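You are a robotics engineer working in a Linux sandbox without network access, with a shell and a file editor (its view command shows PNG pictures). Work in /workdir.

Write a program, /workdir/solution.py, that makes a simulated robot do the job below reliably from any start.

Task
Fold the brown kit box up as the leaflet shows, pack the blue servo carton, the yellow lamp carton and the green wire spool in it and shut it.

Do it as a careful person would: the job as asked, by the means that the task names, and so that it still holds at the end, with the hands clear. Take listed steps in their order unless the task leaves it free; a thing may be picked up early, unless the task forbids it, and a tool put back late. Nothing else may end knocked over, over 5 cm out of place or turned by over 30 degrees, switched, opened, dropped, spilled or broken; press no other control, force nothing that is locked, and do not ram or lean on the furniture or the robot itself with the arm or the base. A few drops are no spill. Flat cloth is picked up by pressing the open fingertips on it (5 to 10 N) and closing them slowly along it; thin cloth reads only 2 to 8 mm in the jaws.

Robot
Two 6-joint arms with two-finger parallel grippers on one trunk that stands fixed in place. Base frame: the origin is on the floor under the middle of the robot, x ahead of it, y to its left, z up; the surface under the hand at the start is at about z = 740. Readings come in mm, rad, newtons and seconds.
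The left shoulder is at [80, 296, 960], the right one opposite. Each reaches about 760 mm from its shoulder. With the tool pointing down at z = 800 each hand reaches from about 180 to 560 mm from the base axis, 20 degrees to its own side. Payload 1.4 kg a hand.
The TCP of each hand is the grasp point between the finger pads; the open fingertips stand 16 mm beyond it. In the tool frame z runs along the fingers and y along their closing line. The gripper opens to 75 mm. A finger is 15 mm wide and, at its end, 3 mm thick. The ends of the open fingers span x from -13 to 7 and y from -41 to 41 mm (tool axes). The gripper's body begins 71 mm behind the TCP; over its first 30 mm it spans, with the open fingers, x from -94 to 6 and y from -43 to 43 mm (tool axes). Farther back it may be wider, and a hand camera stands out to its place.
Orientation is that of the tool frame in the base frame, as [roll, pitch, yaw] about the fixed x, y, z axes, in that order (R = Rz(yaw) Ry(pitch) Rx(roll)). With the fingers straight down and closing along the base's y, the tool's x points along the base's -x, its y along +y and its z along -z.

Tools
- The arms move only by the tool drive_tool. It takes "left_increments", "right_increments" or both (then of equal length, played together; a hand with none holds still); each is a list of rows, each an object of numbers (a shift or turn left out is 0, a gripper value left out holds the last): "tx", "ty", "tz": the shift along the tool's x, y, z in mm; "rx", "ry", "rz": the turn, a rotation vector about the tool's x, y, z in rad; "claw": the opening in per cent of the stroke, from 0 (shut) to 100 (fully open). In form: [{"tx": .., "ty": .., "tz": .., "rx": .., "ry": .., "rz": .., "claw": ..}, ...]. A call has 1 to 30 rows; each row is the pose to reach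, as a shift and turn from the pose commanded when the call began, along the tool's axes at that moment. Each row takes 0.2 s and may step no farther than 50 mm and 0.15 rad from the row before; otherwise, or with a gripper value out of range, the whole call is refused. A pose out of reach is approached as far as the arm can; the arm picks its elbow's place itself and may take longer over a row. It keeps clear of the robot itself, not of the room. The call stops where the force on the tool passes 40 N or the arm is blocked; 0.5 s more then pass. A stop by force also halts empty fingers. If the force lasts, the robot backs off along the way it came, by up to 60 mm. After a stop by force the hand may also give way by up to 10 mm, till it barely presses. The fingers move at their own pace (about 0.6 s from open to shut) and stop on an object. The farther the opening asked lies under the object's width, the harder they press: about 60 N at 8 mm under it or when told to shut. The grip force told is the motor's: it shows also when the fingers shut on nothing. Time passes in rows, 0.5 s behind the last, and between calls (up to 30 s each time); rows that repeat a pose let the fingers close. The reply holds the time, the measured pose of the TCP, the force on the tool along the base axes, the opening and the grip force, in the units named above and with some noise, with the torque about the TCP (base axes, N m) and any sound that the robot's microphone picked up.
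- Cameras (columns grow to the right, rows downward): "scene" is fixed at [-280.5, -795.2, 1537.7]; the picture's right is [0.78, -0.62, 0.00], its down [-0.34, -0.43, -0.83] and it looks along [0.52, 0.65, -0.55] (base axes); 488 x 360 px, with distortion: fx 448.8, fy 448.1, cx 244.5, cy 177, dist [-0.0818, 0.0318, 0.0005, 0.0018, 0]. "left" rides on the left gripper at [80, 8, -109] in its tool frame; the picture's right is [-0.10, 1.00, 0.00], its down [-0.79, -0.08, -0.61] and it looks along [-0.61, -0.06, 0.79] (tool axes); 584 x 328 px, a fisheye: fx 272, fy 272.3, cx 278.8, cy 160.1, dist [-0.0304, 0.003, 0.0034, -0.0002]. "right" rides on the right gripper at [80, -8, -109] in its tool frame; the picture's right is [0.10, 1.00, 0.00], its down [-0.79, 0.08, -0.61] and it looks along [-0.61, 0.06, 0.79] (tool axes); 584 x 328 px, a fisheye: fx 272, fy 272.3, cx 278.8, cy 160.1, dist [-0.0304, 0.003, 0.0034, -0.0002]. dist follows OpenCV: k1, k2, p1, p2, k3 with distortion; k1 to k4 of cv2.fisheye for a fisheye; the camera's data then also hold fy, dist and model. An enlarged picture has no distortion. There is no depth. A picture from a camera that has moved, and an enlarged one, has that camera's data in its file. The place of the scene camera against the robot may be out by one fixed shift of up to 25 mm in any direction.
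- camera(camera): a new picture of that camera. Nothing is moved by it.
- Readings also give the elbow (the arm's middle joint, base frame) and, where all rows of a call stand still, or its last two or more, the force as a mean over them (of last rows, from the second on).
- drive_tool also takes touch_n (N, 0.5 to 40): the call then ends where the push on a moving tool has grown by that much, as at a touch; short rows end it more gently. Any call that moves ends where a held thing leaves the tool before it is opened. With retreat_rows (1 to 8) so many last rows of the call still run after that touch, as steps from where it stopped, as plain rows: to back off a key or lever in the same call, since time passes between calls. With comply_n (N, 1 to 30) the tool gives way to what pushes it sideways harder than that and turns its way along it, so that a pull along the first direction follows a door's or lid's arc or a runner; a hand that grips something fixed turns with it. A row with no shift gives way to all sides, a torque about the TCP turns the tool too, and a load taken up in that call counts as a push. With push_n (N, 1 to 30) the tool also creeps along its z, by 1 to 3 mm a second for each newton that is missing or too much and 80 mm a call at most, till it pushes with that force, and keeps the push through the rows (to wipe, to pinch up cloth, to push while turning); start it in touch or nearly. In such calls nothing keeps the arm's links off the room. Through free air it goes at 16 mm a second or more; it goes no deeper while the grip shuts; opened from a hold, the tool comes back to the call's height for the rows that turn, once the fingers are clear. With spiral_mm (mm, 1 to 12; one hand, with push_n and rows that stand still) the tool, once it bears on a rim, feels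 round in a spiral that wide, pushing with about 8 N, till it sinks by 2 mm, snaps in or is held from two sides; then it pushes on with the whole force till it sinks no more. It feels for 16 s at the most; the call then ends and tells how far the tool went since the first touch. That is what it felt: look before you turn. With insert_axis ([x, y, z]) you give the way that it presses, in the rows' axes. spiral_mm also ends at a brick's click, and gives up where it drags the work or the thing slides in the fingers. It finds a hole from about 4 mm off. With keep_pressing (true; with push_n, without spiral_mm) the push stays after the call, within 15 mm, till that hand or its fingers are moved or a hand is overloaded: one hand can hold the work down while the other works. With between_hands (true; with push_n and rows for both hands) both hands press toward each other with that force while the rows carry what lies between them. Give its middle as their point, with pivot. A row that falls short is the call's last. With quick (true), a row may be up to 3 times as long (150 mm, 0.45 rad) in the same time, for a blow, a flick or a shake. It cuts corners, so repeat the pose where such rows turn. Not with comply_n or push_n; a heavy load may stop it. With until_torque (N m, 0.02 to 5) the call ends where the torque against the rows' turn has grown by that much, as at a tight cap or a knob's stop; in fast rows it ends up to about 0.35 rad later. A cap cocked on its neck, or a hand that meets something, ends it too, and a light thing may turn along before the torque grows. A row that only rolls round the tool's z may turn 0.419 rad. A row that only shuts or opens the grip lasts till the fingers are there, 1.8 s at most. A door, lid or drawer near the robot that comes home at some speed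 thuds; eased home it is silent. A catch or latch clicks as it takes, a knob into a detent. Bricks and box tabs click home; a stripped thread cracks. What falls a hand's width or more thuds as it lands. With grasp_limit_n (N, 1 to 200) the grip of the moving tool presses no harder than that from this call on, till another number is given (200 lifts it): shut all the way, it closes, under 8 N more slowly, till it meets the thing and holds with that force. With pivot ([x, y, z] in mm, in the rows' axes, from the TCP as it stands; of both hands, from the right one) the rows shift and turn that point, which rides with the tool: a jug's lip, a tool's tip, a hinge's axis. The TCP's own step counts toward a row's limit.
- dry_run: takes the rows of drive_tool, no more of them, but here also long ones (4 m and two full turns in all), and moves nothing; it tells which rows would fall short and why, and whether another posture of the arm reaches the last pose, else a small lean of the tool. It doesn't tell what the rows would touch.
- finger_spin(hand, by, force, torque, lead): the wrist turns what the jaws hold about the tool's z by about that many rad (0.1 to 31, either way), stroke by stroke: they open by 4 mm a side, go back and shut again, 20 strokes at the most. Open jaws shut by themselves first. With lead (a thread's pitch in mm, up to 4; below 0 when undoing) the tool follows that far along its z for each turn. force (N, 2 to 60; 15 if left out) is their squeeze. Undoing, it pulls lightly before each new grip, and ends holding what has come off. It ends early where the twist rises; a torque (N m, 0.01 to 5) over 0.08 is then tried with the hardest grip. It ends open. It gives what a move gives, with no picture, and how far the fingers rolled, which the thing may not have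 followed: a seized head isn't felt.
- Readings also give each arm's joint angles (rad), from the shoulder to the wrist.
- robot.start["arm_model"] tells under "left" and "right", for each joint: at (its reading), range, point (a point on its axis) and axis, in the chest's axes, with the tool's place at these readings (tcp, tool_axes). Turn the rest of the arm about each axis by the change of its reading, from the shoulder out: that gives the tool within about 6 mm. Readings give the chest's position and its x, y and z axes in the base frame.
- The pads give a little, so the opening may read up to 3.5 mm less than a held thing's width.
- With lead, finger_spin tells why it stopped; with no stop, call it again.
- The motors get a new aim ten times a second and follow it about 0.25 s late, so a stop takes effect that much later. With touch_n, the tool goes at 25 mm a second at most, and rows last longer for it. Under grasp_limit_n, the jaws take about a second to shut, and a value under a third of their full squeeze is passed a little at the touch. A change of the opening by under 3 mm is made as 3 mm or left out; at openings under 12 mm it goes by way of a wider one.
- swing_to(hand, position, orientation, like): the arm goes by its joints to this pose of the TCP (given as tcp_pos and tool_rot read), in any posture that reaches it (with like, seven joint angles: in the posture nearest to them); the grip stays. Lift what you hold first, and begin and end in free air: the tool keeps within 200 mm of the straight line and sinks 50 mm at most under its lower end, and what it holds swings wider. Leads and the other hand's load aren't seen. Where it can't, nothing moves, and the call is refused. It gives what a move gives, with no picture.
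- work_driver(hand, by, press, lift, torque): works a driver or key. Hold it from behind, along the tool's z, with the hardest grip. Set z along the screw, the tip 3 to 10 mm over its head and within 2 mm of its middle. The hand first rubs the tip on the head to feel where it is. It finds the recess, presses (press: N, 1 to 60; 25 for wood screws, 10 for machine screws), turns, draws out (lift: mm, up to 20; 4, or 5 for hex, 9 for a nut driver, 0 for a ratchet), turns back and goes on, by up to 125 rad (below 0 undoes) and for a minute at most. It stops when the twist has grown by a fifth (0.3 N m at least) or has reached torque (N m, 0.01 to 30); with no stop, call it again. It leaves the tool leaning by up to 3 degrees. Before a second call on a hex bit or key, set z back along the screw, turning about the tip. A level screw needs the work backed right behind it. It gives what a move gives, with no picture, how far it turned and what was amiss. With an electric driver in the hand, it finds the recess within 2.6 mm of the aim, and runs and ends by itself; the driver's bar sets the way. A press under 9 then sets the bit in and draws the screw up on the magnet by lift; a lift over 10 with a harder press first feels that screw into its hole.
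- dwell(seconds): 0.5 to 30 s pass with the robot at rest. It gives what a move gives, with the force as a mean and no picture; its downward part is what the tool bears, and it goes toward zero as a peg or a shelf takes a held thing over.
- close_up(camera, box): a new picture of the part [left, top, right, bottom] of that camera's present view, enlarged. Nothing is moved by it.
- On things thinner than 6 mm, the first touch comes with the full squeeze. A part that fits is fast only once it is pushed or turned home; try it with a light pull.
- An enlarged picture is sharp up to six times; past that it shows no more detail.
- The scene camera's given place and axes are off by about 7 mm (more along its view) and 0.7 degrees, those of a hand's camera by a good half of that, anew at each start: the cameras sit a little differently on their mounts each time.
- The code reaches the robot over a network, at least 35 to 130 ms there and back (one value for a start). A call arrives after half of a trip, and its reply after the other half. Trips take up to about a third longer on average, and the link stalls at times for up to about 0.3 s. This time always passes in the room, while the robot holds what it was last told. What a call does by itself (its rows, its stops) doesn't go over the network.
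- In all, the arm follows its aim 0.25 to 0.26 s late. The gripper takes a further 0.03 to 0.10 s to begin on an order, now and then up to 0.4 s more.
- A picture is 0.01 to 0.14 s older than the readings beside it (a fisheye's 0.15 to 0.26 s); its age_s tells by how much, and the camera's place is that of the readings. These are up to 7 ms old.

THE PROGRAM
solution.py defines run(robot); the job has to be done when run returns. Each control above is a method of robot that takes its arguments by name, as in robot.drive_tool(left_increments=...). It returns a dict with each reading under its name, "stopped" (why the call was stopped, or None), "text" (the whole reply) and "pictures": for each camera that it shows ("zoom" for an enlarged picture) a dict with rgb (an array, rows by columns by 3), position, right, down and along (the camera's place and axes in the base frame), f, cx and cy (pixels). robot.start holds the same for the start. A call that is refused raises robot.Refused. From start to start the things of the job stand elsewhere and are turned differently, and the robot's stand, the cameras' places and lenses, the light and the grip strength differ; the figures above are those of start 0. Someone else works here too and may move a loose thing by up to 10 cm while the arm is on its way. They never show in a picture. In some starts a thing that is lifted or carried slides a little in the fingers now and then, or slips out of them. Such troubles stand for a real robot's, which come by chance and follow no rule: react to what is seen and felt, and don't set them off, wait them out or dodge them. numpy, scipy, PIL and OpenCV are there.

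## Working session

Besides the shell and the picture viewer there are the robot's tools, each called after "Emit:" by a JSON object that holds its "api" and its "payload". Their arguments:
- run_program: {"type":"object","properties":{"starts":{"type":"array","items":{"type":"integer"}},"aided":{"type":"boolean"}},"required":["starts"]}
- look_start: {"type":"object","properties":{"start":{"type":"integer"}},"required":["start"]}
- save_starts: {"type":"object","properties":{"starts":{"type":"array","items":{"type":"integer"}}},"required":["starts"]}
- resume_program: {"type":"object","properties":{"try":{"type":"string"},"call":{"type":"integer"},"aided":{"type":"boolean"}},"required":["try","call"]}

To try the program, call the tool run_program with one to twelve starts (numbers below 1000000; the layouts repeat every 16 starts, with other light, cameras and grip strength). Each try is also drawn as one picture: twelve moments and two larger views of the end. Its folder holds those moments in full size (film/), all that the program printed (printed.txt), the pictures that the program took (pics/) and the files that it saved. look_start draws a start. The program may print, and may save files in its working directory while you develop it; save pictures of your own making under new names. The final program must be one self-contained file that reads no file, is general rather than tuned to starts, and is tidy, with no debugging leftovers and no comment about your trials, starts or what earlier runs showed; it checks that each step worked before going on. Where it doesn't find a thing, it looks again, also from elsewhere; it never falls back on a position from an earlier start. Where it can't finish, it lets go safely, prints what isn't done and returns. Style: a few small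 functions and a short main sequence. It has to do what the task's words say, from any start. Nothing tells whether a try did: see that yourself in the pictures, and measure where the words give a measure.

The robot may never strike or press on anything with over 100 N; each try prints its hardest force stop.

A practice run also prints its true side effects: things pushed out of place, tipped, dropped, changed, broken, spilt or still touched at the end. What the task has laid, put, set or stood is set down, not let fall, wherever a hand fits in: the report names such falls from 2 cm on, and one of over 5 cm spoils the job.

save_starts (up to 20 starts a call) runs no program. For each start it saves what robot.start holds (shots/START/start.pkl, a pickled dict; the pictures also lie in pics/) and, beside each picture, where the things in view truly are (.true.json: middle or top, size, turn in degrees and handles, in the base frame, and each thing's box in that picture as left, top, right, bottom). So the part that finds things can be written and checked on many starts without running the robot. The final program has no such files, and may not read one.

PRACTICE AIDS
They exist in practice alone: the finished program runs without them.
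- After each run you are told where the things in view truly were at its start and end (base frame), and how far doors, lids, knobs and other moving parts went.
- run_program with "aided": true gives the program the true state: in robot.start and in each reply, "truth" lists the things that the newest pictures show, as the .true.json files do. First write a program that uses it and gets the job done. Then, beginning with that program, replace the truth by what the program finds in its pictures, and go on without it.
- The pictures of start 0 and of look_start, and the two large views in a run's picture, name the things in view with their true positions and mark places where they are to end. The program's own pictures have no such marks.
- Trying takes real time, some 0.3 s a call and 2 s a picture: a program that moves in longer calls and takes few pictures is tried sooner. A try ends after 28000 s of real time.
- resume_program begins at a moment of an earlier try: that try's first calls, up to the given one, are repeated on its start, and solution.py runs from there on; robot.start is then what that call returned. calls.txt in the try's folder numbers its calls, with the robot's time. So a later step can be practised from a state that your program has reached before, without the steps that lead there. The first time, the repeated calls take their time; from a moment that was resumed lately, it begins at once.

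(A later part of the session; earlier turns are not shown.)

```bash
cd /workdir/dev; cat p6_fold.py
```

```text
# ---------------------------------------------------------------- sharing out the work and placing the box for it

DOWN = rot(Y, 180)
TIP = np.array([-1.0, 0.0, TIP_Z])
HOLD = -17.0 * Z
SIDES, RAISED = ("right side", "left side"), 21
FRONT, WALL_TOP = ("front wall", "wall top", "inner wall"), np.array([(-60, -77.5, 51), (60, -77.5, 51)])
BACK, WINGS = ("back wall", "lid", "lid flap"), ("right lid wing", "left lid wing")
EARS = ("left back ear", "right front ear", "right back ear", "left front ear")
STATIONS = {"right side": (425, -75, 148), "left side": (380, -60, 150), "left back ear": (400, -60, 148), "right front ear": (400, -60, 148),
            "right back ear": (400, -40, 210), "left front ear": (400, -40, 210), "inner wall": (400, -40, 180), "back wall": (400, -10, 180),
            "right lid wing": (425, 30, 52), "left lid wing": (425, -30, 128), "lid flap": (420, -30, 108), "lid": (410, -20, 175)}
STRIDE = np.array([20.0, 25.0, 8.0])
PLACES = np.stack(grid(np.arange(260, 501, 20), np.arange(-450, 451, 25), np.arange(-80, 257, 8)), -1)


class Plan(NamedTuple):
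    """Which hand does a piece of work, by which of its paths, and by which path the other hand holds the box."""
    merit: float = -np.inf
    hand: Hand = None
    path: int = 0
    hold: int = 0


def leanings(tilts):
    """Turns of the tool in which the fingers lean from straight down in all directions."""
    tilt, heading, roll = grid(tilts, np.arange(0, 360, 30), np.arange(0, 360, 30))
    keep = (tilt > 0) | (heading == 0)
    return (rot(rot(Z, heading) @ X, tilt) @ rot(Z, roll) @ DOWN)[keep]


def holding(rig, low=(-60, -55), high=(60, 55)):
    """The work of a hand that holds the base down somewhere in this part of it; once items lie there, it holds the wall top."""
    spots = rig.random.uniform(*(WALL_TOP if rig.packed else ((*low, CARD), (*high, CARD))), (2000, 3))
    holds = frame(spots, rig.random.choice(leanings((0, 10, 20, 29)), len(spots))) @ frame(-TIP)

    def stages_for(box):
        return [Stage(box, box.pose @ frame(70 * Z) @ holds), Stage(box, box.pose @ frame(2 * Z) @ holds, 0, HOLD)]

    cost = 2 + 2 * holds[:, 2, 2] + (abs(holds[:, 1, 1]) / 2 if rig.packed else rig.random.uniform(0, 0.2, len(spots)))
    return Work(stages_for, FRONT if rig.packed else ["base", "table"], cost)


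def pair_up(hand, stages, paths, ease, cost, hold, best):
    """The best plan so far, or a better one in which a hand takes one of these paths while the other holds the box."""
    holds = hold.stages_for(stages[0].box)
    holds[1] = holds[1]._replace(box=stages[-2].box)
    helps, steady = hand.other.shortlist(holds, hold.touched, hold.cost, margin=12)
    theirs = np.concatenate([hand.other.chain.balls(stage.pose[helps], stage.width) for stage in holds[1::3]], 1)
    for n, own in list(zip(paths, ease))[::1 + len(paths) // 40]:
        if not len(helps) or own - cost[n] < best.merit + 0.05:
            break
        balls = np.array([hand.chain.balls(stage.pose[n], stage.width) for stage in stages])
        joint = np.minimum(np.minimum(steady, own), (gap(balls[:, None], theirs).min(0) - 20) / 25)
        merit = np.where(joint > 0, joint - (1 - steady) / 4 - hold.cost[helps] - cost[n], -np.inf)
        best = Plan(merit.max(), hand, n, helps[merit.argmax()]) if merit.max() > best.merit else best
    return best


def share_out(rig, stages, work, hold=None, least=-np.inf):
    """The best plan for a piece of work, with more than the least merit; it is 1 where all is easy. With none, it names no hand."""
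    best = Plan(least)
    for hand in rig.hands:
        paths, ease = hand.shortlist(stages, work.touched, work.cost, best.merit)
        if len(paths):
            best = pair_up(hand, stages, paths, ease, work.cost, hold, best) if hold else Plan(ease[0] - work.cost[paths[0]], hand, paths[0])
    return best


def place_of(box):
    return np.r_[box.pose[:2, 3], (yaw_of(box.pose) + 90) % 360 - 90]


def mirrored(place):
    return np.multiply(place, (1, -1, -1)) + (0, 0, 180)


def room_at(rig, places):
    """How far the box would be from each other thing and from tipping off the table at these places (x, y, yaw), and how far it would hang over."""
    box, poses = rig.box.at(np.eye(4)), level(*np.moveaxis(places, -1, 0), TABLE_Z)
    frames = np.array([*box.frames.values()])[EDGE_PANEL[::4]]
    rim = (frames[:, :3, :3] @ EDGE_POINT[::4, :, None])[..., 0] + frames[:, :3, 3]
    points = apply(poses, np.c_[rim[:, :2], rim[:, 2].clip(11)])
    cores = [Block(pose, np.add(low, 10), np.subtract(high, 10)) for name, (pose, low, high) in rig.things.items() if name not in ("table", *rig.packed)]
    footing = rig.inland(apply(poses, (-40 * Y, 60 * Y))).min(-1, keepdims=True) - 25
    return np.concatenate([distances(cores, points).min(-2) - 10, footing], -1), (-rig.inland(points[..., rim[:, 2] < 8, :])).max(-1).clip(0)


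def passable(rig, places, margin=14):
    """Whether at these places the box keeps clear of each thing, or at least is no nearer to it than now."""
    return (room_at(rig, places)[0] > np.minimum(margin, room_at(rig, place_of(rig.box))[0] + margin / 2 - 9)).all(-1)


def ways_to(rig, goals):
    """The ways on which the box can slide to free places, each in small steps from its goal back."""
    start = place_of(rig.box)
    stops = np.vstack([rig.random.normal(start, np.outer(np.linspace(0.5, 3, 1000), STRIDE)), PLACES])
    places = np.vstack([goals, start, *(some[passable(rig, some)] for some in np.array_split(stops, 60))])
    tree = KDTree(places / STRIDE)
    before = dijkstra(tree.sparse_distance_matrix(tree, 1.45), indices=len(goals), return_predecessors=True)[1]

    def way_from(n):
        return [places[n], *way_from(before[n])] if before[n] >= 0 else []

    return [way for way in map(way_from, range(len(goals))) if way]


def legs(rig, way):
    """The ends of the straight legs that a way can be cut down to."""
    ends = [place_of(rig.box)]
    while way:
        n = np.r_[passable(rig, np.linspace(ends[-1], way, 24), 8).all(0)[:-1], True].argmax()
        ends, way = [*ends, way[n]], way[:n]
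    return ends[1:]


def better_way(rig, work, hold, station, merit):
    """The way to a place near the station where a piece of work has more than this merit; empty if there is no such place."""
    offsets = rig.random.normal(0, (45, 70, 20), (900, 3)) * np.linspace(0, 2, 900)[:, None]
    room, overhang = room_at(rig, station + offsets)
    order = np.argsort(norm(offsets / (250, 350, 130), axis=1) + overhang / 800 + (50 - room.min(1)).clip(0) / 120)
    stages, best = work.stages_for(rig.box), []
    for judged, way in enumerate(ways_to(rig, station + offsets[order[room[order].min(1) > 14]])[:200]):
        pose = level(*way[0], TABLE_Z)
        moved = [stage._replace(box=stage.box.at(pose), pose=pose @ inv(rig.box.pose) @ stage.pose) for stage in stages]
        plan = share_out(rig, moved, work, hold, merit)
        gain = plan.merit - (len(legs(rig, way)) - 1) / 8 if plan.hand else -np.inf
        if gain > merit:
            best, merit = way, gain + 0.1
        if best and merit > 0.5 - judged / 80:
            break
    return best


def without_items(rig):
    bare = copy(rig)
    bare.things = {name: block for name, block in rig.things.items() if name not in ITEMS}
    return bare


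def arrange(rig, work, hold, panel, wanted=-0.3):
    """Plan a piece of work on a panel. Where the plan has less than the wanted merit, the box is slid toward the panel's station,
    if need be after items have been put out of its way; failing that, the station's mirror image is tried."""
    twin = " ".join({"left": "right", "right": "left"}.get(word, word) for word in panel.split())
    stations = sorted(np.array([STATIONS[panel], mirrored(STATIONS[twin])]), key=lambda station: abs(station[2] - place_of(rig.box)[2]))
    slid, cleared = 0 if max(rig.box.angles[name] for name in SIDES) > 45 else 3, 0
    while stations:
        plan = share_out(rig, work.stages_for(rig.box), work, hold)
        poor, least = plan.merit < (wanted if not slid else -9), max(plan.merit + 0.3, -1.5 - cleared / 2 - (len(stations) == 1))
        way = better_way(rig, work, hold, stations[0], least) if poor and slid < 3 else []
        print('  plan', where(rig.box.pose), round(plan.merit, 2), plan.hand and plan.hand.side, 'way', np.round(legs(rig, way)).tolist() or None)
        if way:
            slid += 1
            all(slide(rig, place) for place in legs(rig, way))
        elif plan.hand:
            return plan
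        else:
            way = better_way(without_items(rig), work, hold, stations[0], least) if slid < 3 else []
            swept = apply(level(*np.transpose([*way, place_of(rig.box)]), TABLE_Z), surface(rig.box, 25))
            if cleared < 4 and (way or slid > 2 or len(stations) == 1) and clear_from(rig, swept.reshape(-1, 3)):
                cleared += 1
            else:
                stations.pop(0)
    raise Trouble("the work is out of reach")


def take_place(rig, work, plan):
    """The hand goes to its first stage and looks; gives its path as the box then stands."""
    first = work.path(rig.box, plan.path)[0]
    plan.hand.travel(first.pose, first.width)
    confirm(plan.hand)
    return work.path(rig.box, plan.path)


def take_over(rig, work, plan):
    """One hand works alone; gives that hand and its path."""
    plan.hand.other.park()
    return plan.hand, take_place(rig, work, plan)


def take_places(rig, work, hold, panel):
    """One hand holds the box down and the other goes to its first stage; gives that hand, its path and the rest of the holder's."""
    plan = arrange(rig, work, hold, panel)
    hand, helper = plan.hand, plan.hand.other
    if gap(hand.balls(), helper.balls(np.array([stage.pose for stage in hold.path(rig.box, plan.hold)[:2]]))).min() < 40:
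        hand.park()
    above, on, *rest = take_place(rig, hold, Plan(0, helper, plan.hold))
    helper.drive(helper.plan(above.pose) + helper.plan(frame(12 * Z) @ on.pose) + helper.plan(frame(-2 * Z) @ on.pose, step=8)
                 + helper.plan(helper.goal, force=HOLD, point=TIP))
    if apply(helper.pose(), TIP)[2] > apply(on.pose, TIP)[2] + 5:
        print('  high', apply(inv(rig.box.pose) @ helper.pose(), TIP), apply(inv(rig.box.pose) @ on.pose, TIP), (inv(rig.box.pose) @ on.pose)[:3, :3].T.round(2).tolist())
        raise Trouble("the holding hand came down on something")
    print('  hold', helper.side, apply(inv(rig.box.pose) @ helper.pose(), (6, 0, TIP_Z)), (inv(rig.box.pose) @ helper.pose())[:3, 2].round(2).tolist())
    first, *stages = take_place(rig, work, plan)
    hand.move(first.pose)
    print('  work', hand.side, (inv(rig.box.pose) @ stages[0].pose)[:3, [0, 2, 3]].T.round(2).tolist())
    return hand, stages, rest


def leave(hand, *poses):
    """Take the working hand away by these poses, then the holding one."""
    helper = hand.other
    hand.drive([row for pose in poses for row in hand.plan(pose)], others=helper.plan(helper.goal, force=HOLD, point=TIP))
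    helper.move(helper.goal, frame(70 * Z) @ helper.goal)


# ---------------------------------------------------------------- moves of one hand

def set_of(peak):
    """The angle that a crease springs back to."""
    return 0.6 * np.maximum(peak - 13, 0)


def low_corner(turns):
    """The tool's x of the fingertips' lower corner."""
    return -1 - 7 * np.sign(turns[..., 2, 0].round(3))


def pry(rig, name):
    """One finger holds the card down, the other takes a flap's edge, and the hand tilts."""
    print('PRY', name)
    tabs = name == "inner wall"
    edge = apply(inv(Box(rig.box.pose).frame(name)) @ rig.box.frame(name), (BOUNDS[name][1][0] - 3 * tabs, 0, -CARD / 2))
    back, press, flat = min(70.5 - edge[0], 32), -19 * Z, edge[2] < 1.5
    wide, narrow = 75, edge[0] + back
    along, lean, side, tilt = grid(np.linspace(-1, 1, 7) * (20 if tabs else 58), np.arange(-36, 37, 6), (1, -1), (42, 35, 28, 21))
    turns = rot(X, lean) @ rot(Z, 90 * side) @ DOWN

    def tips(width):
        return np.c_[low_corner(turns), side * (width / 2 + 1.5), 0 * side + TIP_Z]

    def poses(box, width, slope, height=0):
        inner = frame((-back, 0, CARD / 2 + height) + np.multiply.outer(along, Y), rot(-Y, slope) @ turns)
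        return Box(box.pose).frame(name) @ inner @ frame(-tips(width))

    def stages_for(box):
        return [Stage(box, poses(box, wide, -2, max(edge[2], 0) + 45), wide), Stage(box, poses(box, wide, -2), wide, press),
                Stage(box.folded({name: 60}), poses(box, narrow, tilt), wide)]

    lying = ["table", name, *(panel for panel in PANELS if rig.box.frame(panel)[2, 2] > 0.7)]
    work = Work(stages_for, lying, abs(lean) / 70 + (abs(lean) - 20).clip(0) / 8 + abs(along) / 400 + (42 - tilt) / 50 + (tilt < 28))
    plan = arrange(rig, work, None, name if name in SIDES else "inner wall", 0.55)
    hand, (above, on, _) = take_over(rig, work, plan)
    box, n, grip = rig.box, plan.path, 12 if flat else 8
    tip = tips(narrow)[n]
    between = tip * (1, 0.5 if flat else 0.8, 1)
    print('  along', along[n], 'lean', lean[n], 'side', side[n], 'tilt', tilt[n])
    rows = hand.plan(above.pose) + hand.plan(frame(8 * Z) @ on.pose) + hand.plan(on.pose, step=8)
    rows += hand.plan(on.pose, force=press, point=between) + hand.plan(poses(box, narrow, -2)[n], narrow, press, between)
    if hand.drive(rows + hand.plan(hand.goal, 0, press, between)[-1:] * 2, grip):
        trace(hand, 'squeezed')
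        hand.move(poses(box, narrow - 4, tilt)[n], force=press, point=tip, step=35, grip=grip)
        trace(hand, 'tilted')
    rows = hand.plan(hand.goal @ frame((tips(narrow - 4) - tips(wide))[n]), wide, press / 4, tip)
    hand.drive(rows + hand.plan(poses(box, wide, tilt / 2, 25)[n]) + hand.plan(poses(box, wide, -2, 75)[n], step=30))
    crease = "wall top" if tabs else name
    review(hand, {crease: box.angles[crease] + 9})


def finger_points(opening):
    """Points on the fingers' outer edges, in the tool frame."""
    z = np.arange(TIP_Z, -45, -3)
    x, y = np.interp(z, *FINGER_SLOPE) + 1.8 * (z > 15), 0.95 + np.interp(z, *FINGER_THICKNESS)
    return np.vstack([np.c_[a + 0 * z, s * (b + opening / 2), z] for a, b in ((FINGER_EDGE_X, y), (x, y / 2 + 1.5)) for s in (1, -1)])


def carrying(rig, name, peak=0, shift=np.zeros(3)):
    """The work of pinching a side and turning it to a peak angle, or of sliding the box by it by a shift (x, y, yaw)."""
    (low, high), random, rest, count = BOUNDS[name], rig.random, rig.box.angles[name], 4000
    tips = random.uniform((8, low[1] + 10, 0), (high[0] - 10, high[1] - 10, 0), (count, 3))
    least, most = (87, 89) if rig.locked else (min(rest, 89), min(rest + 48, 91))
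    lean, hold = random.uniform((-60, least), (60, most), (count, 2)).T
    grips = frame(tips, rot(Z, lean) @ rot(Y, -90) @ rot(Z, random.choice((90, 270), count))) @ frame(-TIP)
    short = np.radians(hold - rest)
    around = frame(np.c_[high[0] * (np.cos(short) - 1), 0 * short, np.minimum(10 - high[0] * np.sin(short), 0)]) @ grips
< truncated lines 278-287 >
...({name: angle.mean()}), state.frame(name, angle) @ grips, CARD) for state, angle in held),
                *(Stage(left, up @ last @ back @ grips, 36) for up, back in ways[::-1])]

    cost = abs(lean) / 150 + tips[:, 0] / 200 + (tips[:, 0] - 29).clip(0) / 10
    return Work(stages_for, [name, "table"], cost[keep] + (hold - rest) / 100)


def carry(rig, name, work, plan, rest):
    """Do a work of carrying, after which the side should rest at this angle."""
    hand, (above, near, around, *held, opened, clear, away) = take_over(rig, work, plan)
    hand.move(above.pose, near.pose, around.pose)
    hand.drive(linger(hand.plan(around.pose, 20), 1) + hand.plan(held[0].pose, 0, step=12) + hand.plan(held[0].pose, 0)[-1:] * 3)
    trace(hand, f'pinched {name} {apply(inv(truth(rig).frame(name)) @ held[0].pose, TIP)} {(inv(rig.box.pose) @ held[0].pose)[:3, 2].round(2).tolist()}')
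    done = hand.move(*(stage.pose for stage in held), force=-3 * Z)
    trace(hand, 'carried')
    if not done:
        rig.doubt[name] = UNSEEN
        raise Trouble("the box cannot be carried by its side")
    hand.drive(linger(hand.plan(opened.pose, opened.width), 2) + hand.plan(clear.pose) + hand.plan(away.pose))
    rig.box = away.box.folded(rig.locked)
    review(hand, {} if rig.locked else {name: rest})


def slide(rig, place):
    """Take the box by a raised side and slide it to a place, in as many goes as that needs; False if no hand can."""
    for _ in range(6):
        way = place - place_of(rig.box)
        for share in np.array([1, 0.5, 0.3]) / np.ceil(abs(way[2]) / 70 + 0.01):
            works = [(name, carrying(rig, name, shift=share * way)) for name in SIDES if rig.box.angles[name] > 45]
            plan, name, work = max(((share_out(rig, work.stages_for(rig.box), work), name, work) for name, work in works), key=lambda option: option[0].merit)
            if plan.merit > 0:
                break
        if not plan.hand:
            return False
        print('SLIDE', (share * way).round(), name, plan.hand.side, round(plan.merit, 2))
        carry(rig, name, work, plan, rig.box.angles[name])
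        if share > 0.9 or norm((place - place_of(rig.box)) * (1, 1, 2)) < 14:
            break
    return True


def turn_up(rig, name):
    """Pinch a side that has been pried up and turn it past upright."""
    print('TURN', name)
    work = carrying(rig, name, 115)
    carry(rig, name, work, arrange(rig, work, None, name), 53)


def ease_of_turning(rig, name):
    """The merit of turning a side up where the box stands, once it has been pried."""
    pried = copy(rig)
    pried.box = rig.box if rig.box.angles[name] > RAISED else rig.box.folded({name: 30})
    work = carrying(pried, name, 115)
    return share_out(rig, work.stages_for(pried.box), work).merit


# ---------------------------------------------------------------- moves of two hands

LOCKED = dict.fromkeys((*FRONT, *SIDES, "right front ear", "left front ear"), 89.5)
SPRUNG = [{**dict.fromkeys(LOCKED, 86), **dict(zip(FRONT, angles))} for angles in ((52, 45, 62), (52, 48, 35), (52, 48, 8), (15, 42, 15))]


def from_above(stages):
    """The stages, led by two in which the hand comes down to the first."""
    box, poses, width, _ = stages[0]
    return [Stage(box, frame(height * Z) @ poses, width) for height in (55, 10)] + stages


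def bend(hand, stages, most, hold=HOLD, share=0.7, slack=np.inf):
    """Follow the stages against the card's spring, adding force up to the most where the hand falls short; False if it gets stuck.

    The other hand presses down and holds against the push."""
    helper, extra = hand.other, np.zeros(3)
    anchor = apply(helper.pose(), TIP)
    for _, pose, width, force in stages:
        for _ in range(2):
            rows = hand.plan(frame((apply(helper.pose(), TIP) - anchor) * (1, 1, 0)) @ pose, width, force + extra, TIP, step=15)
            against = helper.plan(helper.goal, force=hold - (force + extra) * (share, share, 0), point=TIP)
            if not hand.drive(rows, others=against) and "held thing" not in (hand.rig.reply["stopped"] or ""):
                return False
            lag = apply(hand.goal, TIP) - apply(hand.pose(), TIP)
            trace(hand, f'{force @ rig_axes(hand)} {extra @ rig_axes(hand)} lag{lag @ rig_axes(hand)} {(apply(helper.pose(), TIP) - anchor) @ rig_axes(hand)}')
            extra = extra + 0.5 * hand.shortfall(TIP)
            extra *= min(1, most / (norm(extra) + 1e-9))
            if norm(lag) < 6 or norm(extra) > 0.99 * most:
                break
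        if hand.opening() > width + 4.5:
            hand.drive(linger(hand.plan(hand.goal, width, force + extra, TIP), 3))
        if norm(lag) > slack or hand.opening() > width + 4.5:
            return False
    return True


def touching(box, name, spots, turns):
    """Poses with these turns in which the shut fingers, their tip led toward spots (x, y, 0) of a panel, first touch its outer face.

    Also gives by how much their shaft, 10 mm or more above the tip, meets the panel before the tip does."""
    panel, (low, high) = box.frame(name), BOUNDS[name]
    fingers = (finger_points(0) - TIP) @ np.swapaxes(turns, -1, -2)
    local = spots[:, None] + fingers @ panel[:3, :3]
    depth = np.where(((local[..., :2] > low[:2] - 4) & (local[..., :2] < high[:2] + 4)).all(-1), local[..., 2], -50)
    back = depth.max(-1).clip(0)
    poses = frame(apply(panel, spots - np.multiply.outer(back + CARD / 2, Z)), turns) @ frame(-TIP)
    return poses, np.where(fingers[..., 2] > 10, depth, -50).max(-1) - np.where(fingers[..., 2] < 5, depth, -50).max(-1)


def push(rig, name, peak, touch, spring, cost):
    """Push a panel round to a peak angle with the shut fingers, hold it there and let it come back.

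    The touch gives the fingers' poses for a state of the box, the spring the card's force for an angle and a strain."""
    rest = rig.box.angles[name]

    def stages_for(box):
        angles = (rest - min(20, 0.26 * rest) if name in SIDES else rest - 20, *np.linspace(rest + 20, peak - 12, int((peak - rest) / 25)), peak)
        return from_above([Stage(box.folded({name: max(angle, rest)}), touch(box.folded({name: angle})), 0,
                                 box.frame(name, angle)[:3, 2] * spring(angle, max(angle - max(rest, set_of(angle)), 0))) for angle in angles])

    work = Work(stages_for, [name, PANELS[name][0]], cost - cost.min())
    hand, stages, _ = take_places(rig, work, holding(rig), "lid" if name in WINGS else name)
    back = [pose for box, pose, *_ in stages[1:] if box.angles[name] > 50][::-1] if bend(hand, stages, 3) else [hand.goal]
    rig.ask("dwell", seconds=6 if peak > 120 else 0.5)
    trace(hand, 'held')
    leave(hand, *back, frame(60 * Z) @ back[-1])
    ears = {ear: -35 for ear in EARS if PANELS[ear][0] == name and rig.box.angles[ear] < 20}
    review(hand, {**{side: 88 for side in SIDES if side == PANELS[name][0]}, name: 90, **ears})


def push_in(rig, name, peak):
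    """Push a side or a wing toward the box's middle."""
    print('PUSH', name, peak)
    turns, inward = leanings((0, 10, 20, 30, 40)), Box(np.eye(4)).frame(name, 90)[:3, 2]
    spots = np.tile(0.75 * BOUNDS[name][1] * X, (len(turns), 1))
    push(rig, name, peak, lambda box: touching(box, name, spots, box.pose[:3, :3] @ turns)[0],
         lambda angle, strain: 0.1 * strain + 0.78 * max(angle - 136, 0), 2 * norm(turns[:, :, 2] - unit(inward - 2.5 * Z), axis=1))


def push_ear(rig, name):
    """The hand turns along with the ear, so that the fingers touch it with their tip alone."""
    print('PUSH', name)
    turns, (far, height, follow) = rig.random.choice(leanings((0, 10, 20, 30)), 9000), rig.random.uniform((40, -6, 0), (46, 8, 0.9), (9000, 3)).T
    spots = np.c_[far, height * np.sign(rig.box.frame(name)[2, 1]), 0 * far]

    def touch(box):
        return touching(box, name, spots, rot(-box.frame(name)[:3, 1], follow * (box.angles[name] - 80)) @ box.pose[:3, :3] @ turns)

    cost, side = (height + 6) / 100 + follow / 5, [rig.box.blocks()[PANELS[name][0]]]
    for angle in np.linspace(rig.box.angles[name], 160, 6):
        poses, overhang = touch(rig.box.folded({name: angle}))
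        cost += (overhang + 1).clip(0) / 14 + (4 - distances(side, apply(poses, finger_points(0))).min((1, 2))).clip(0) / 5
    turns, spots, follow, cost = (each[np.argsort(cost)[:2000]] for each in (turns, spots, follow, cost))
    push(rig, name, 162, lambda box: touch(box)[0], lambda angle, strain: 0.03 * strain, cost)


def twist(rig, name, peak):
    """Pinch a wing or the flap, turn it round its crease to a peak angle, and hold it there."""
    print('TWIST', name, peak)
    (low, high), random = BOUNDS[name], rig.random
    tips, lean = random.uniform((12, low[1], 0), (high[0], high[1], 0), (9000, 3)), random.uniform(-125, 125, 9000)
    grips = frame(tips, rot(Z, lean) @ rot(Y, -90) @ rot(Z, random.choice((90, 270), 9000))) @ frame(-TIP)
    outline = OUTLINES[name][:, :2].astype(np.float32)
    inside = np.array([[cv2.pointPolygonTest(outline, p[:2], True) for p in apply(grip, (TIP, TIP - 14 * Z, TIP - 42 * Z))] for grip in grips])
    grips = grips[(inside[:, 0] > 10) & (inside[:, 1] > 5) & (inside[:, 2] < 0) & (grips[:, :3, 2] @ rig.box.frame(name)[2, :3] < 0.3)]
    fingers = apply(inv(rig.box.frame("lid")) @ rig.box.frame(name, peak) @ grips, finger_points(CARD))
    cramped = (CARD / 2 + 3 - np.where(fingers[..., 0] < BOUNDS["lid"][1][0], fingers[..., 2], 50).min(1)).clip(0)
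    last, planned = max(set_of(peak) + 7, rig.box.angles[name]), min(peak - 16, 138)

    def stages_for(box):
        rest = box.angles[name]
        steps = [(rest, 50, 45), (rest, 0, 45), *((a, 0, 0) for a in np.linspace(rest, planned, 5)), (last, 0, 25), (last, 55, 25)]
        return [Stage(box.folded({name: angle}), box.frame(name, angle) @ grips @ frame(-back * Z), width) for angle, back, width in steps]

    flap = ["lid flap"] * bool(rig.box.angles["lid flap"] < 40)
    work = Work(stages_for, [name, "back wall", "lid", *flap], cramped / 4)
    hand, (around, pinched, *_, opened, away), _ = take_places(rig, work, holding(rig, (-50, -55), (50, 10)), name)
    grip = inv(pinched.box.frame(name)) @ pinched.pose
    hand.drive(hand.plan(around.pose) + hand.plan(pinched.pose, 15) + hand.plan(pinched.pose, 0)[-1:] * 3)
    trace(hand, f'pinched {apply(grip, TIP)} {grip[:3, 2]} {apply(inv(truth(rig).frame(name)) @ hand.pose(), TIP)}')
    hand.move(*(rig.box.frame(name, angle) @ grip for angle in np.linspace(rig.box.angles[name], peak, 8)))
    rig.ask("dwell", seconds=6 if peak > 130 else 0.5)
    trace(hand, 'held')
    hand.move(*(rig.box.frame(name, angle) @ grip for angle in np.linspace(peak, last, 4)))
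    hand.drive(linger(hand.plan(opened.pose, opened.width), 2))
    leave(hand, away.pose)
    review(hand, {**dict.fromkeys(flap, 5), "lid": rig.box.angles["lid"], name: last})


# Creases of the front wall, the wall top and the inner wall; where the leading fingertip is, from the front wall's crease
# toward the lid and upward; the fingers' tilt and opening; the push toward the lid and upward.
RAISE = (((0, 26, 2), (-112, 7), 42, 0, (0, 0)), ((0, 26, 2), (-84, 8), 42, 0, (0, 0)),
         ((2, 50, 6), (-58, 9), 42, 0, (1, 0.5)), ((20, 42, 6), (-51, 27), 46, 0, (2, 1.2)),
         ((38, 42, 6), (-39, 43), 50, 0, (2.4, 1.4)), ((54, 44, 7), (-22, 62), 54, 46, (1.6, 0.4)),
         ((64, 46, 8), (-3, 77), 55, 46, (1.5, 0.8)), ((76, 50, 9), (12, 75), 54, 44, (1.7, -1)),
         ((85, 54, 9), (20, 70), 52, 42, (2.5, -2)), ((90, 54, 9), (25, 67), 50, 41, (3.5, -3)), ((90, 54, 9), (26, 65), 48, 40, (3.5, -5)))
WRAP = (((89, 64, 14), (29, 59), 42, 39, (2.5, -7)), ((89, 92, 17), (30, 46), 31, 38, (1.5, -8)),
        ((89, 98, 26), (33, 36), 17, 37, (0, -9)), ((89, 98, 36), (33, 29), 8, 36, (-1, -9)),
        ((89, 98, 48), (30, 23), 3, 32, (0, -9)), ((89, 95, 64), (23, 17), 0, 25, (0, -9)),
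        ((90, 82, 83), (16, 14), 0, 17, (0, -6)), ((90, 80, 100), (3, 12), 0, 0, (0, -3)))


def squeeze(hand, pose):
    """Pinch the inner wall to the front wall, then ease the grip while pressing down, till the tabs click."""
    for lower in range(4):
        hand.drive(linger(hand.plan(frame(-lower * Z) @ pose, 0), 8))
        trace(hand, f'squeezed')
        if hand.opening() < 11:
            break
        hand.drive(linger(hand.plan(frame(-(lower + 1) * Z) @ pose, hand.opening() + 12), 3))
    for grip, down in ((13, 18), (13, 26), (17, 29), (10, 26), (7, 18)):
        if not hand.rig.clicks:
            hand.drive(linger(hand.plan(pose, 0, -down * Z, TIP), 10), grip)
            trace(hand, f'eased {grip}')


def roll_front(rig):
    """Push the front wall up, roll its top over the ears and squeeze the inner wall down till its tabs click."""
    print('ROLL')
    along, lean, side = grid((-15, 0, 15), np.arange(-32, 33, 4), (1, -1))

    def stages_for(box):
        stages = []
        for angles, (y, z), tilt, width, force in RAISE + WRAP:
            turns = rot(X, tilt) @ rot(Y, lean) @ rot(Z, 90 + 90 * side) @ DOWN
            tips = np.c_[low_corner(turns), -side * (width / 2 + 3 * (sum(angles) < 170)), 0 * side + TIP_Z]
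            poses = box.pose @ frame((0, y - 81.5, z) + np.multiply.outer(along, X), turns) @ frame(-tips)
            stages.append(Stage(box.folded(dict(zip(FRONT, angles))), poses, width, box.pose[:3, :3] @ (0, *force)))
        return from_above(stages)

    work = Work(stages_for, ["table", *FRONT, "right front ear", "left front ear"], abs(lean) / 30 + abs(along) / 100)
    hand, stages, _ = take_places(rig, work, holding(rig), "inner wall")
    if bend(hand, stages[:len(RAISE) + 2], 4, slack=22) and bend(hand, stages[len(RAISE) + 2:-1], 9):
        squeeze(hand, stages[-1].pose)
    hand.drive(linger(hand.plan(hand.goal, max(hand.opening() + 8, 30)), 2))
    leave(hand, frame(90 * Z) @ hand.goal)
    rig.locked, rig.box = {}, rig.box.folded(SPRUNG[1])
    if tell_apart(hand, LOCKED, *SPRUNG) is LOCKED:
        rig.locked = LOCKED
    else:
        rig.clicks = 0
    review(hand, {name: rig.box.angles[name] for name in SIDES})


def seat_front(rig):
    """Press on the wall top, so that the tabs go all the way home."""
    print('SEAT')
    turns = leanings((0, 10))
    spots = rig.random.uniform(*WALL_TOP * (0.5, 1, 1), (len(turns), 3))

    def stages_for(box):
        return from_above([Stage(box, box.pose @ frame(spots, turns) @ frame(-TIP), 0, -20 * Z)])

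    work = Work(stages_for, FRONT, 3 * (1 + turns[:, 2, 2]) + abs(turns[:, 1, 1]))
    hand, (above, near, on) = take_over(rig, work, arrange(rig, work, None, "inner wall"))
    hand.move(above.pose, near.pose)
    hand.drive(hand.plan(on.pose, step=8) + linger(hand.plan(frame(-2 * Z) @ on.pose, force=on.force, point=TIP), 5))
    trace(hand, 'seated')
    hand.move(on.pose, above.pose)
    review(hand, {name: rig.box.angles[name] for name in EARS if "back" in name})
```

```bash
cd /workdir; sed -n 285,492p runs/077_start52/dev.txt | cut -c1-150 | grep -v "^     \. \[" ; echo; sed -n 300,470p runs/077_start52/dev.txt | cut -c1-140 | grep  "^     \. \[" | awk 'NR%2==0' | head -50
```

```text
     . tilted w43  wt54 iw18 l-1
    see76 r t893 164/68 (399,20,21) rlw-4 | true (403,25,22) wt26 rlw0 | amiss l
    see77 r t898 224/54 (399,21,22)  | true (403,25,22) rlw0 | amiss l
PUSH left side 95
  plan (399,21,22) 0.24 right way None
    see78 l t906 180/13 (399,19,21)  | true (403,25,22) wt26 rlw0 
  hold left [56.9 48.6  0.9] [-0.29, -0.17, -0.94]
    see79 r t912 171/18 (400,19,22)  | true (403,25,22)  
  work right [[-0.47, -0.87, -0.17], [0.34, 0.0, -0.94], [-127.65, -0.87, 51.9]]
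     . held   wt26 iw4 rlw0 ls92
    see80 r t927 162/9 (399,19,22)  | true (403,25,22)  
MARK pried 929.3 (399,19,22) wt29 l-5 rs91 rfe91 rbe92 rlw-3 ls89 lfe100 lbe88
ROLL
  plan (399,19,22) -inf None way [[387.0, -5.0, -3.0]]
SLIDE [-12. -24. -25.] left side right 0.95
    see81 r t951 155/50 (399,21,22) rlw0 ls92 | true (403,25,22)  | amiss b
     . pinched left side [ 8.8 28.3 -3.4] [0.01, 0.02, -1.0] w2  wt26 iw4 l-2
     . carried w2  wt26 iw4 l-2
    see82 r t964 185/21 (369,13,5) ls94 | true (372,19,6)  
  plan (369,13,5) -0.36 right way None
    see83 l t975 137/14 (369,13,5)  | true (372,19,6)  
  SAYS 977.7 stopped in row 9 (left hand): the force on the tool passed its limit at 40 N (the readings are from after the stop); the commanded pose i
  hold left [42.5 42.5  4.2] [-0.04, -0.15, -0.99]
    see84 r t983 86/84 (369,12,5)  | true (372,19,6) rs77 | amiss l rfe
  work right [[-0.99, 0.09, -0.1], [0.14, 0.66, -0.74], [-11.29, -206.89, 27.39]]
     . squeezed w6  fw91 wt13 iw135 rs88 lfe92
     . eased 13 w7  fw90 wt25 iw130 rs88 lfe92
  SAYS 1015.6 stopped in row 3 (right hand): the force on the tool passed its limit at 45 N (the readings are from after the stop); the commanded pose
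     . eased 13 w7 stopped in row 3 (right hand): fw90 iw128 rs88 lfe92
  SAYS 1017.7 stopped in row 7 (right hand): the force on the tool passed its limit at 44 N (the readings are from after the stop); the commanded pose
     . eased 17 w7 stopped in row 7 (right hand): fw90 iw128 rs88 lfe92
  SAYS 1019.6 stopped in row 7 (right hand): the force on the tool passed its limit at 46 N (the readings are from after the stop); the commanded pose
     . eased 10 w7 stopped in row 7 (right hand): fw90 iw126 rs88 lfe91
  SAYS 1021.6 stopped in row 7 (right hand): the force on the tool passed its limit at 42 N (the readings are from after the stop); the commanded pose
     . eased 7 w8 stopped in row 7 (right hand): fw89 wt31 iw121 l-2 rs88 lfe91
    see85 r t1030 258/26 (358,13,4) wt41 iw61 | true (362,20,4) wt24 iw75 ls92 lfe91 | amiss l
  apart [181.8 242.4 238.6 200.6 125.6]
    see86 r t1038 142/25 (358,14,3) fw54 iw66 ls92 | true (362,20,4) wt24 iw75 lfe91 | amiss l
  apart [225.6 369.4 339.4 315.6 231.4]
    see87 r t1042 157/67 (365,38,3) fw23 iw4 bw-1 rs87 ls86 | true (362,20,4) fw53 wt24 iw75 rs80 ls92 lfe91 | amiss rfe rlw
  apart [266.  470.2 410.  425.8 348.2]
    see88 r t1048 156/40 (360,14,3)  | true (362,20,4) wt24 iw75 lfe91 | amiss l
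PUSH right side 95
  plan (360,14,3) 0.19 left way None
    see89 r t1057 123/6 (358,15,3)  | true (362,20,4) wt24 iw75 lfe91 
  hold right [-39.9 -27.9   5.2] [0.16, 0.08, -0.98]
    see90 l t1065 115/18 (360,14,3)  | true (362,20,4) wt24 iw75 lfe91 
  work left [[-0.5, -0.85, 0.15], [0.0, -0.17, -0.98], [125.46, 1.93, 49.63]]
     . held   wt24 iw75 rs92 rfe89 lfe91
    see91 l t1083 119/4 (357,15,3) lfe90 | true (362,20,4) wt24 iw75 
MARK pried 1084.5 (357,15,3) fw51 wt35 iw65 l-3 rs92 rfe88 rbe90 ls92 lfe90 lbe87
ROLL
  plan (357,15,3) -0.37 right way None
    see92 l t1108 147/10 (358,15,3) rfe90 | true (362,20,4) wt24 iw75 
  hold left [35.8 34.5  2.1] [0.02, -0.33, -0.94]
    see93 r t1116 162/41 (358,15,3)  | true (362,20,4) wt24 iw75 rs85 | amiss l
  work right [[-1.0, 0.0, -0.0], [0.0, 0.67, -0.74], [-16.0, -206.44, 26.88]]
     . squeezed w8  fw91 wt56 iw123 rs88
     . eased 13 w9  fw90 wt60 iw120 rs88
     . eased 13 w9  fw90 wt60 iw120 rs88
     . eased 17 w9  fw90 wt60 iw120 rs88
     . eased 10 w9  fw90 wt60 iw120 rs88
     . eased 7 w9  fw90 wt60 iw120 rs88
    see94 r t1172 201/64 (358,13,3) wt57 iw15 ls90 | true (362,20,4) wt34 iw75 | amiss l
  apart [109.2 140.2 150.6 162.6 136.4]
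    see95 r t1178 209/14 (358,14,3) fw51 wt46 iw64 ls92 | true (362,20,4) wt34 iw75 lfe90 
  apart [223.8 340.8 348.6 335.2 240. ]
    see96 r t1182 196/28 (359,14,3) fw55 iw17 | true (362,20,4) wt34 iw75 lfe90 
  apart [357.  498.6 510.2 514.4 350.6]
    see97 r t1187 143/16 (358,13,3) fw52 wt46 iw65 | true (362,20,4) wt34 iw75 lfe90 | amiss b
  apart [436.6 632.  630.2 615.2 423. ]
    see98 r t1192 191/55 (357,12,4) wt43 iw38 ls88 | true (362,20,4) wt34 iw75 ls92 lfe90 | amiss wt
  apart [551.6 789.8 788.2 770.  519.8]
    see99 r t1197 179/57 (358,15,4) fw49 iw67 | true (362,20,4) fw53 wt34 iw75 ls92 lfe90 | amiss wt l
MARK pried 1200.4 (358,15,4) fw49 wt44 iw67 l-4 rs89 rfe86 rbe91 ls88 lfe85 lbe89
ROLL
  plan (358,15,4) -0.62 right way None
    see100 l t1229 135/19 (359,13,3) wt40 rfe89 | true (362,20,4) fw53 wt34 iw75 lfe90 
  hold left [36.6 36.8  1.3] [-0.13, -0.29, -0.95]
    see101 r t1237 109/54 (359,15,3)  | true (362,20,4) wt33 iw74 rs76 lfe90 | amiss l rbe
  work right [[-0.99, 0.09, -0.1], [0.14, 0.66, -0.74], [-11.29, -206.89, 27.39]]
  SAYS 1258.2 stopped in row 2 (right hand): the held thing left the tool; the commanded pose is now the measured one
    see102 r t1276 27/192 (347,16,6) wt45 iw62 rs90 ls76 | true (337,72,6) wt30 iw75 bw-3 rs78 rfe96 ls92 lfe103 | amiss wt iw l lf rs rlw lbe llw
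  apart [0. 0. 0. 0. 0.]
    see103 r t1285 10/214 (359,24,2) wt45 iw62 ls81 | true (337,72,6) wt30 iw75 rs78 rfe96 ls92 lfe102 | amiss wt iw l lf rs ls lfe lbe llw
  apart [0. 0. 0. 0. 0.]
    see104 r t1293 14/185 (361,21,8) fw15 wt42 iw15 ls83 | true (337,73,6) fw50 wt30 iw74 rs78 rfe96 ls92 lfe102 | amiss b fw iw l lf rs rfe rbe rlw l
  apart [0. 0. 0. 0. 0.]
    see105 r t1301 19/258 (367,14,6) fw90 wt90 iw90 rfe90 ls91 lfe90 | true (337,73,6) fw50 wt30 iw74 bw-3 rs78 rfe96 lfe102 | amiss fw wt bw l lf rs 
  apart [0. 0. 0. 0. 0.]
    see106 r t1310 31/189 (358,11,6) fw92 wt89 iw90 rs90 rfe90 ls74 lfe90 | true (337,73,6) fw50 wt30 iw74 bw-3 rs78 rfe96 ls92 lfe102 | amiss fw wt l
  apart [0. 0. 0. 0. 0.]
TROUBLE the box cannot be made out
Trouble with locking the front wall: the box cannot be made out.
  SAYS 1317.3 heard: thud, thud
    see107 r t1324 12/246 (358,18,3) ls82 lbe83 | true (139,378,48) wt30 iw74 rs78 rfe96 ls92 lfe102 lbe87 | amiss wt iw bw lf rs rlw ls lbe llw
    see108 r t1333 10/163 (358,15,4) rs90 | true (139,378,48) wt30 iw74 l-2 rs78 rfe96 ls92 lfe102 | amiss b iw l rs rlw ls lbe llw
    see109 l t1353 7/115 (360,14,3) ls90 lbe96 | true (139,378,48) wt30 iw74 bw-3 rs78 rfe96 lfe102 lbe87 | amiss iw bw rs rbe ls lfe
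    see110 l t1357 12/107 (358,16,2) rs79 rfe81 ls83 | true (139,378,48) fw50 wt30 iw74 bw-3 rfe96 ls92 lfe102 | amiss iw rs rbe ls lbe
    see111 r t1369 3/196 (360,15,3)  | true (139,378,48) wt30 iw74 bw-3 rs78 rfe96 ls92 lfe102 | amiss b iw l lf rs rbe rlw ls lbe llw
    see112 r t1374 8/146 (359,13,3) fw55 bw-2 ls91 lbe94 | true (139,378,48) fw50 wt30 iw74 l-2 rs78 rfe96 lfe102 lbe87 | amiss iw bw l lf rs rbe rlw 
TROUBLE the box cannot be made out
Trouble with locking the front wall: the box cannot be made out.
  SAYS 1378.0 right hand out of reach, approached as far as the arm can: row 5 (row 5: joint 4 at its end (1 is at the shoulder); short by 19.0 mm and
    see113 l t1383 4/140 (359,15,3) rs81 | true (139,378,48) wt30 iw74 bw-3 rfe96 ls92 lfe102 | amiss iw bw rs rbe rlw ls lfe lbe
    see114 l t1393 7/116 (360,14,3) lbe95 | true (139,378,48) wt30 iw74 bw-3 rs78 rfe96 ls92 lfe102 lbe87 | amiss iw rs rfe rbe ls lbe
    see115 r t1404 2/152 (359,14,3) bw-2 l-7 | true (139,378,48) wt30 iw74 l-2 rs78 rfe96 ls92 lfe102 | amiss fw iw bw l lf rs rbe rlw ls lfe
    see116 r t1409 12/229 (358,14,3) bw-1 lbe85 | true (139,378,48) wt30 iw74 l-2 rs78 rfe96 ls92 lfe102 | amiss iw bw l lf rs rfe rlw ls lfe lbe llw
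    see117 l t1420 8/169 (358,15,3) bw-3 l-7 | true (139,378,48) wt30 iw74 l-2 rs78 rfe96 ls92 lfe102 | amiss wt iw bw l lf rs rfe rbe rlw lfe lbe
    see118 l t1423 8/279 (360,16,3)  | true (139,378,48) wt30 iw74 bw-3 rs78 rfe96 ls92 lfe102 | amiss fw iw bw l lf rfe rbe rlw ls lfe lbe llw
TROUBLE the box cannot be made out
Trouble with locking the front wall: the box cannot be made out.
    see119 r t1432 18/226 (359,13,3) rs93 rbe95 ls91 lbe92 | true (139,378,48) wt30 iw74 bw-3 rs78 rfe96 rbe90 lfe102 lbe87 | amiss wt iw l lf rs rlw 
    see120 r t1440 14/300 (359,17,3) rs89 lbe85 | true (139,378,48) wt30 iw74 rs78 rfe96 ls92 lfe102 | amiss fw wt iw bw l lf rs rbe rlw ls lbe llw
    see121 l t1450 8/129 (357,17,3) bw-1 rs89 ls89 lbe76 | true (139,378,48) wt30 iw74 l-2 rs78 rfe96 lfe102 lbe87 | amiss iw bw rs rbe rlw ls lfe
    see122 l t1455 14/104 (359,15,3) wt51 iw38 ls81 lbe95 | true (139,378,48) fw50 wt30 iw74 bw-3 rs78 rfe96 ls92 lfe102 lbe87 | amiss iw rs rbe ls
    see123 r t1467 8/194 (357,15,4) bw-1 rs89 | true (139,378,48) wt30 iw74 l-2 rs78 rfe96 rbe90 ls92 lfe102 | amiss b iw lf rs rbe rlw ls lbe llw
    see124 r t1471 6/146 (360,15,3) rs90 ls90 | true (139,378,48) wt30 iw74 bw-3 rs78 rfe96 rbe90 lfe102 | amiss iw rs rbe rlw ls lbe llw
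TROUBLE the box cannot be made out
Trouble with locking the front wall: the box cannot be made out.
  SAYS 1474.8 right hand out of reach, approached as far as the arm can: row 4 (row 4: joint 4 at its end (1 is at the shoulder); short by 10.0 mm and
    see125 l t1476 22/140 (358,17,4) rs80 ls92 lbe75 | true (139,378,48) fw50 wt30 iw74 rfe96 lfe102 lbe87 | amiss bw l lf rs rbe rlw
  ASTRAY right [ -0.5   2.2 -33.9   0.3   0.2  -0.2] True
    see126 l t1489 5/120 (356,15,4) ls92 lbe83 | true (139,378,48) wt30 iw74 bw-3 rs78 rfe96 lfe102 lbe87 | amiss iw bw rs rfe rbe ls lbe
    see127 r t1501 16/187 (357,15,3) fw56 ls83 | true (139,378,48) fw50 wt30 iw74 bw-3 rs78 rfe96 ls92 lfe102 lbe87 | amiss fw iw l lf rbe rlw ls llw
    see128 r t1513 8/179 (359,16,3) ls82 | true (139,378,48) wt30 iw74 rs78 rfe96 rbe90 ls92 lfe102 | amiss iw bw l lf rs rbe rlw ls lfe lbe
    see129 l t1529 8/103 (357,15,4) fw55 wt51 iw38 | true (139,378,48) fw50 wt30 iw74 bw-3 rs78 rfe96 ls92 lfe102 | amiss rs rbe ls lbe
    see130 l t1533 8/143 (360,15,3) wt42 iw29 rs82 rfe83 | true (139,378,48) fw50 wt30 iw74 bw-3 rs78 rfe96 ls92 lfe102 | amiss iw bw rs rbe rlw ls lf
TROUBLE the box cannot be made out
Trouble with locking the front wall: the box cannot be made out.
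Stopped, since locking the front wall keeps failing. Not done: locking the front wall, raising the lid, packing the items, shutting the box.
FAILED fw50 wt30 iw74 bw-3 rs78 rfe96 rbe90 ls92 lfe102 lbe87
MARK end 1542.5 (359,15,3) fw52 wt48 iw35 l-4 rs86 rfe86 rbe89 ls86 lfe86 lbe89

     . [0. 0. 0.] [-0.1 -0.1  0.3] lag[-0.4  0.4  0.1] [ 0.7  0.  -2.1]   iw4 rs77
     . [0.  1.  0.5] [-0.1 -0.3  0.4] lag[-0.5  1.1 -0.9] [ 0.4  0.2 -2.2]   fw4 wt40 iw10 rs77
     . [0.  2.4 1.4] [-0.2 -0.   0.5] lag[-0.3  1.8  1.1] [-0.4 -0.4 -2.3]   fw34 wt37 iw8 rs77
     . [0.  1.5 0.8] [ 0.1  0.7 -0.2] lag[-1.1 -2.7 -4. ] [ 0.1 -0.7 -1.9] w46  fw68 wt41 iw9 rs77
     . [ 0.   2.5 -2. ] [ 0.1  0.3 -1. ] lag[-0.6 -4.1 -4. ] [-0.2 -0.4 -2.1] w43  fw83 wt48 iw11 rs77
     . [ 0.   3.5 -5. ] [-0.1 -1.  -1.2] lag[-0.5 -3.4 -2.1] [-0.  -0.2 -2.1] w41  fw91 wt48 iw13 rs77 rfe103
     . [ 0.   2.5 -7. ] [ 0.1 -0.9 -2.5] lag[ 0.6 -1.7 -6.5] [ 0.4 -0.1 -2. ] w41  fw91 wt49 iw17 rs77 rfe106 lfe114
     . [ 0.   1.5 -8. ] [ 1.   2.  -4.1] lag[ -0.2  -1.1 -15.7] [-0.8 -0.5 -0.2] w38  fw92 wt51 iw20 rs78 rfe108 lfe135
     . [-0. -1. -9.] [ 1.8  3.3 -8.2] lag[ -1.6   0.9 -24. ] [-4.   0.8  0.1] w37  fw92 wt52 iw36 rs82 rfe112 lfe154
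     . [ 0.  0. -9.] [ 1.5  2.2 -8.6] lag[ -4.8  -6.4 -33.3] [-4.7  2.7 -0.2] w28  fw92 wt52 iw41 rs84 rfe112 lfe143
     . [0. 0. 0.] [0. 0. 0.] lag[ 2.6  1.1 -0.1] [ 0.2 -0.2  0. ]   wt24 iw75 lfe91
     . [-1.4 -0.  -0.1] [0.3 0.3 0.2] lag[-1.1 -2.3  4.4] [ 1.2 -0.5  0.1]   wt24 iw75 rs92 rfe89 lfe91
     . [0. 0. 0.] [ 0.1 -0.   0.1] lag[0.5 0.5 1. ] [0.  0.1 0. ]   wt24 iw75 rs85
     . [0.  1.  0.5] [0.1 0.1 0. ] lag[-0.7 -3.3 -2.1] [-1.  -0.3 -0.1]   wt24 iw75 rs85
     . [0.  2.  1.2] [ 0.1 -0.9 -0.6] lag[-0.  -4.7 -6.3] [-0.8 -0.5  0. ]   wt24 iw75 rs84
     . [0.  1.6 0.4] [ 0.2 -1.9 -1.4] lag[0.9 3.5 5.7] [-0.6 -0.6  0.2] w46  wt24 iw75 rs84
     . [0.  1.5 0.8] [ 0.3 -1.4 -0.4] lag[-0.4 -0.4 -1.2] [-0.9 -0.6 -0.1] w46  wt24 iw75 rs84
     . [ 0.   2.5 -2. ] [ 0.3 -0.8 -0.2] lag[0.8 3.6 5.5] [-1.  -0.7 -0.1] w42  fw67 wt24 iw76 rs84
     . [ 0.   3.5 -3. ] [ 0.3 -0.3  0.9] lag[0.5 1.8 2.6] [-1.5 -0.6 -0.3] w42  fw78 wt24 iw75 rs84
     . [ 0.   3.5 -5. ] [ 0.2 -0.6  2.2] lag[0.5 1.9 6.1] [-1.5 -0.4 -0.4] w39  fw80 wt25 iw78 rs84
     . [ 0.   1.5 -8. ] [0. 0. 0.] lag[ 1.9 -0.8  0.5] [-0.3  0.1 -0.1] w38  fw88 wt21 iw92 rs86 rfe99
     . [ 0.  0. -9.] [-0.1 -0.6  3.9] lag[ 3.8  8.4 17.5] [-1.4  0.1  0.2] w38  fw89 wt39 iw113 rs87
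     . [-0. -1. -9.] [-0.2 -0.6  8. ] lag[4.  5.4 1.9] [-0.9  0.8  0.1] w38  fw87 iw104 rs87
     . [ 0.  0. -9.] [ 0.1 -0.   7.7] lag[ 1.2 -0.7 -4.4] [-1.2  0.2  0.1] w25  fw89 iw115 rs87
     . [ 0.  0. -6.] [0.3 0.2 5.4] lag[ 0.3  0.5 -6.1] [-1.1  0.1  0.2] w17  fw90 wt43 iw120 rs87
     . [0. 0. 0.] [ 0.1 -0.   0.2] lag[0.8 0.5 0.9] [ 0.3  0.2 -0.1]   fw53 wt33 iw74 rs76 lfe90
     . [0.  1.  0.5] [ 0.1 -0.2  0.4] lag[ 0.4 -5.1 -3.8] [ 0.1  0.4 -0.1]   fw53 wt33 iw74 rs76 lfe90
     . [0.  2.  1.2] [ 0.1 -1.3 -0.1] lag[-0.7 -3.7 -4.7] [ 0.2  0.1 -0.1]   fw53 wt33 iw74 rs75 lfe90
     . [0.  2.4 1.4] [ 0.2 -1.7 -1.2] lag[ 0.3 -1.4 -2.3] [-0.1 -0.1 -0.1]   fw53 wt33 iw74 rs75 lfe90
     . [0.  1.5 0.8] [ 0.5 -0.8 -1.5] lag[-0.2  0.8  1.3] [-0.1 -0.3 -0. ] w46  fw53 wt33 iw74 rs76 lfe90
     . [ 0.   1.7 -1. ] [ 0.5  0.  -1. ] lag[0.6 3.3 5.7] [-0.5 -0.3 -0.4] w44  fw57 wt33 iw73 rs76 rfe91 lfe90
     . [ 0.   3.5 -3. ] [0.4 0.2 0.3] lag[1.5 2.2 4.2] [-0.7 -0.2 -0.4] w41  fw77 wt29 rs75 rfe108 lfe90
     . [ 0.   2.5 -7. ] [0.4 0.1 1.3] lag[ 0.2  0.  -0.5] [-0.5 -0.  -0.4] w40  fw86 wt27 rs76 rfe119 lfe90
     . [ 0.  0. -9.] [0. 0. 0.] lag[ -6.9 -11.6 -14.7] [-9.   5.6  2.3] w38  fw91 wt32 rfe128 lfe104
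     . [-0. -1. -9.] [ 0.2  0.5 -5.8] lag[-12.4  -8.6 -22.2] [-10.8   5.9   2. ] w36  fw92 iw63 rfe130 lfe128
     . [ 0.  0. -9.] [ 0.4  0.8 -9. ] lag[-11.5 -10.8 -29.1] [-12.3   6.1   2.1] w32  fw92 wt17 iw87 rfe127 lfe130
```

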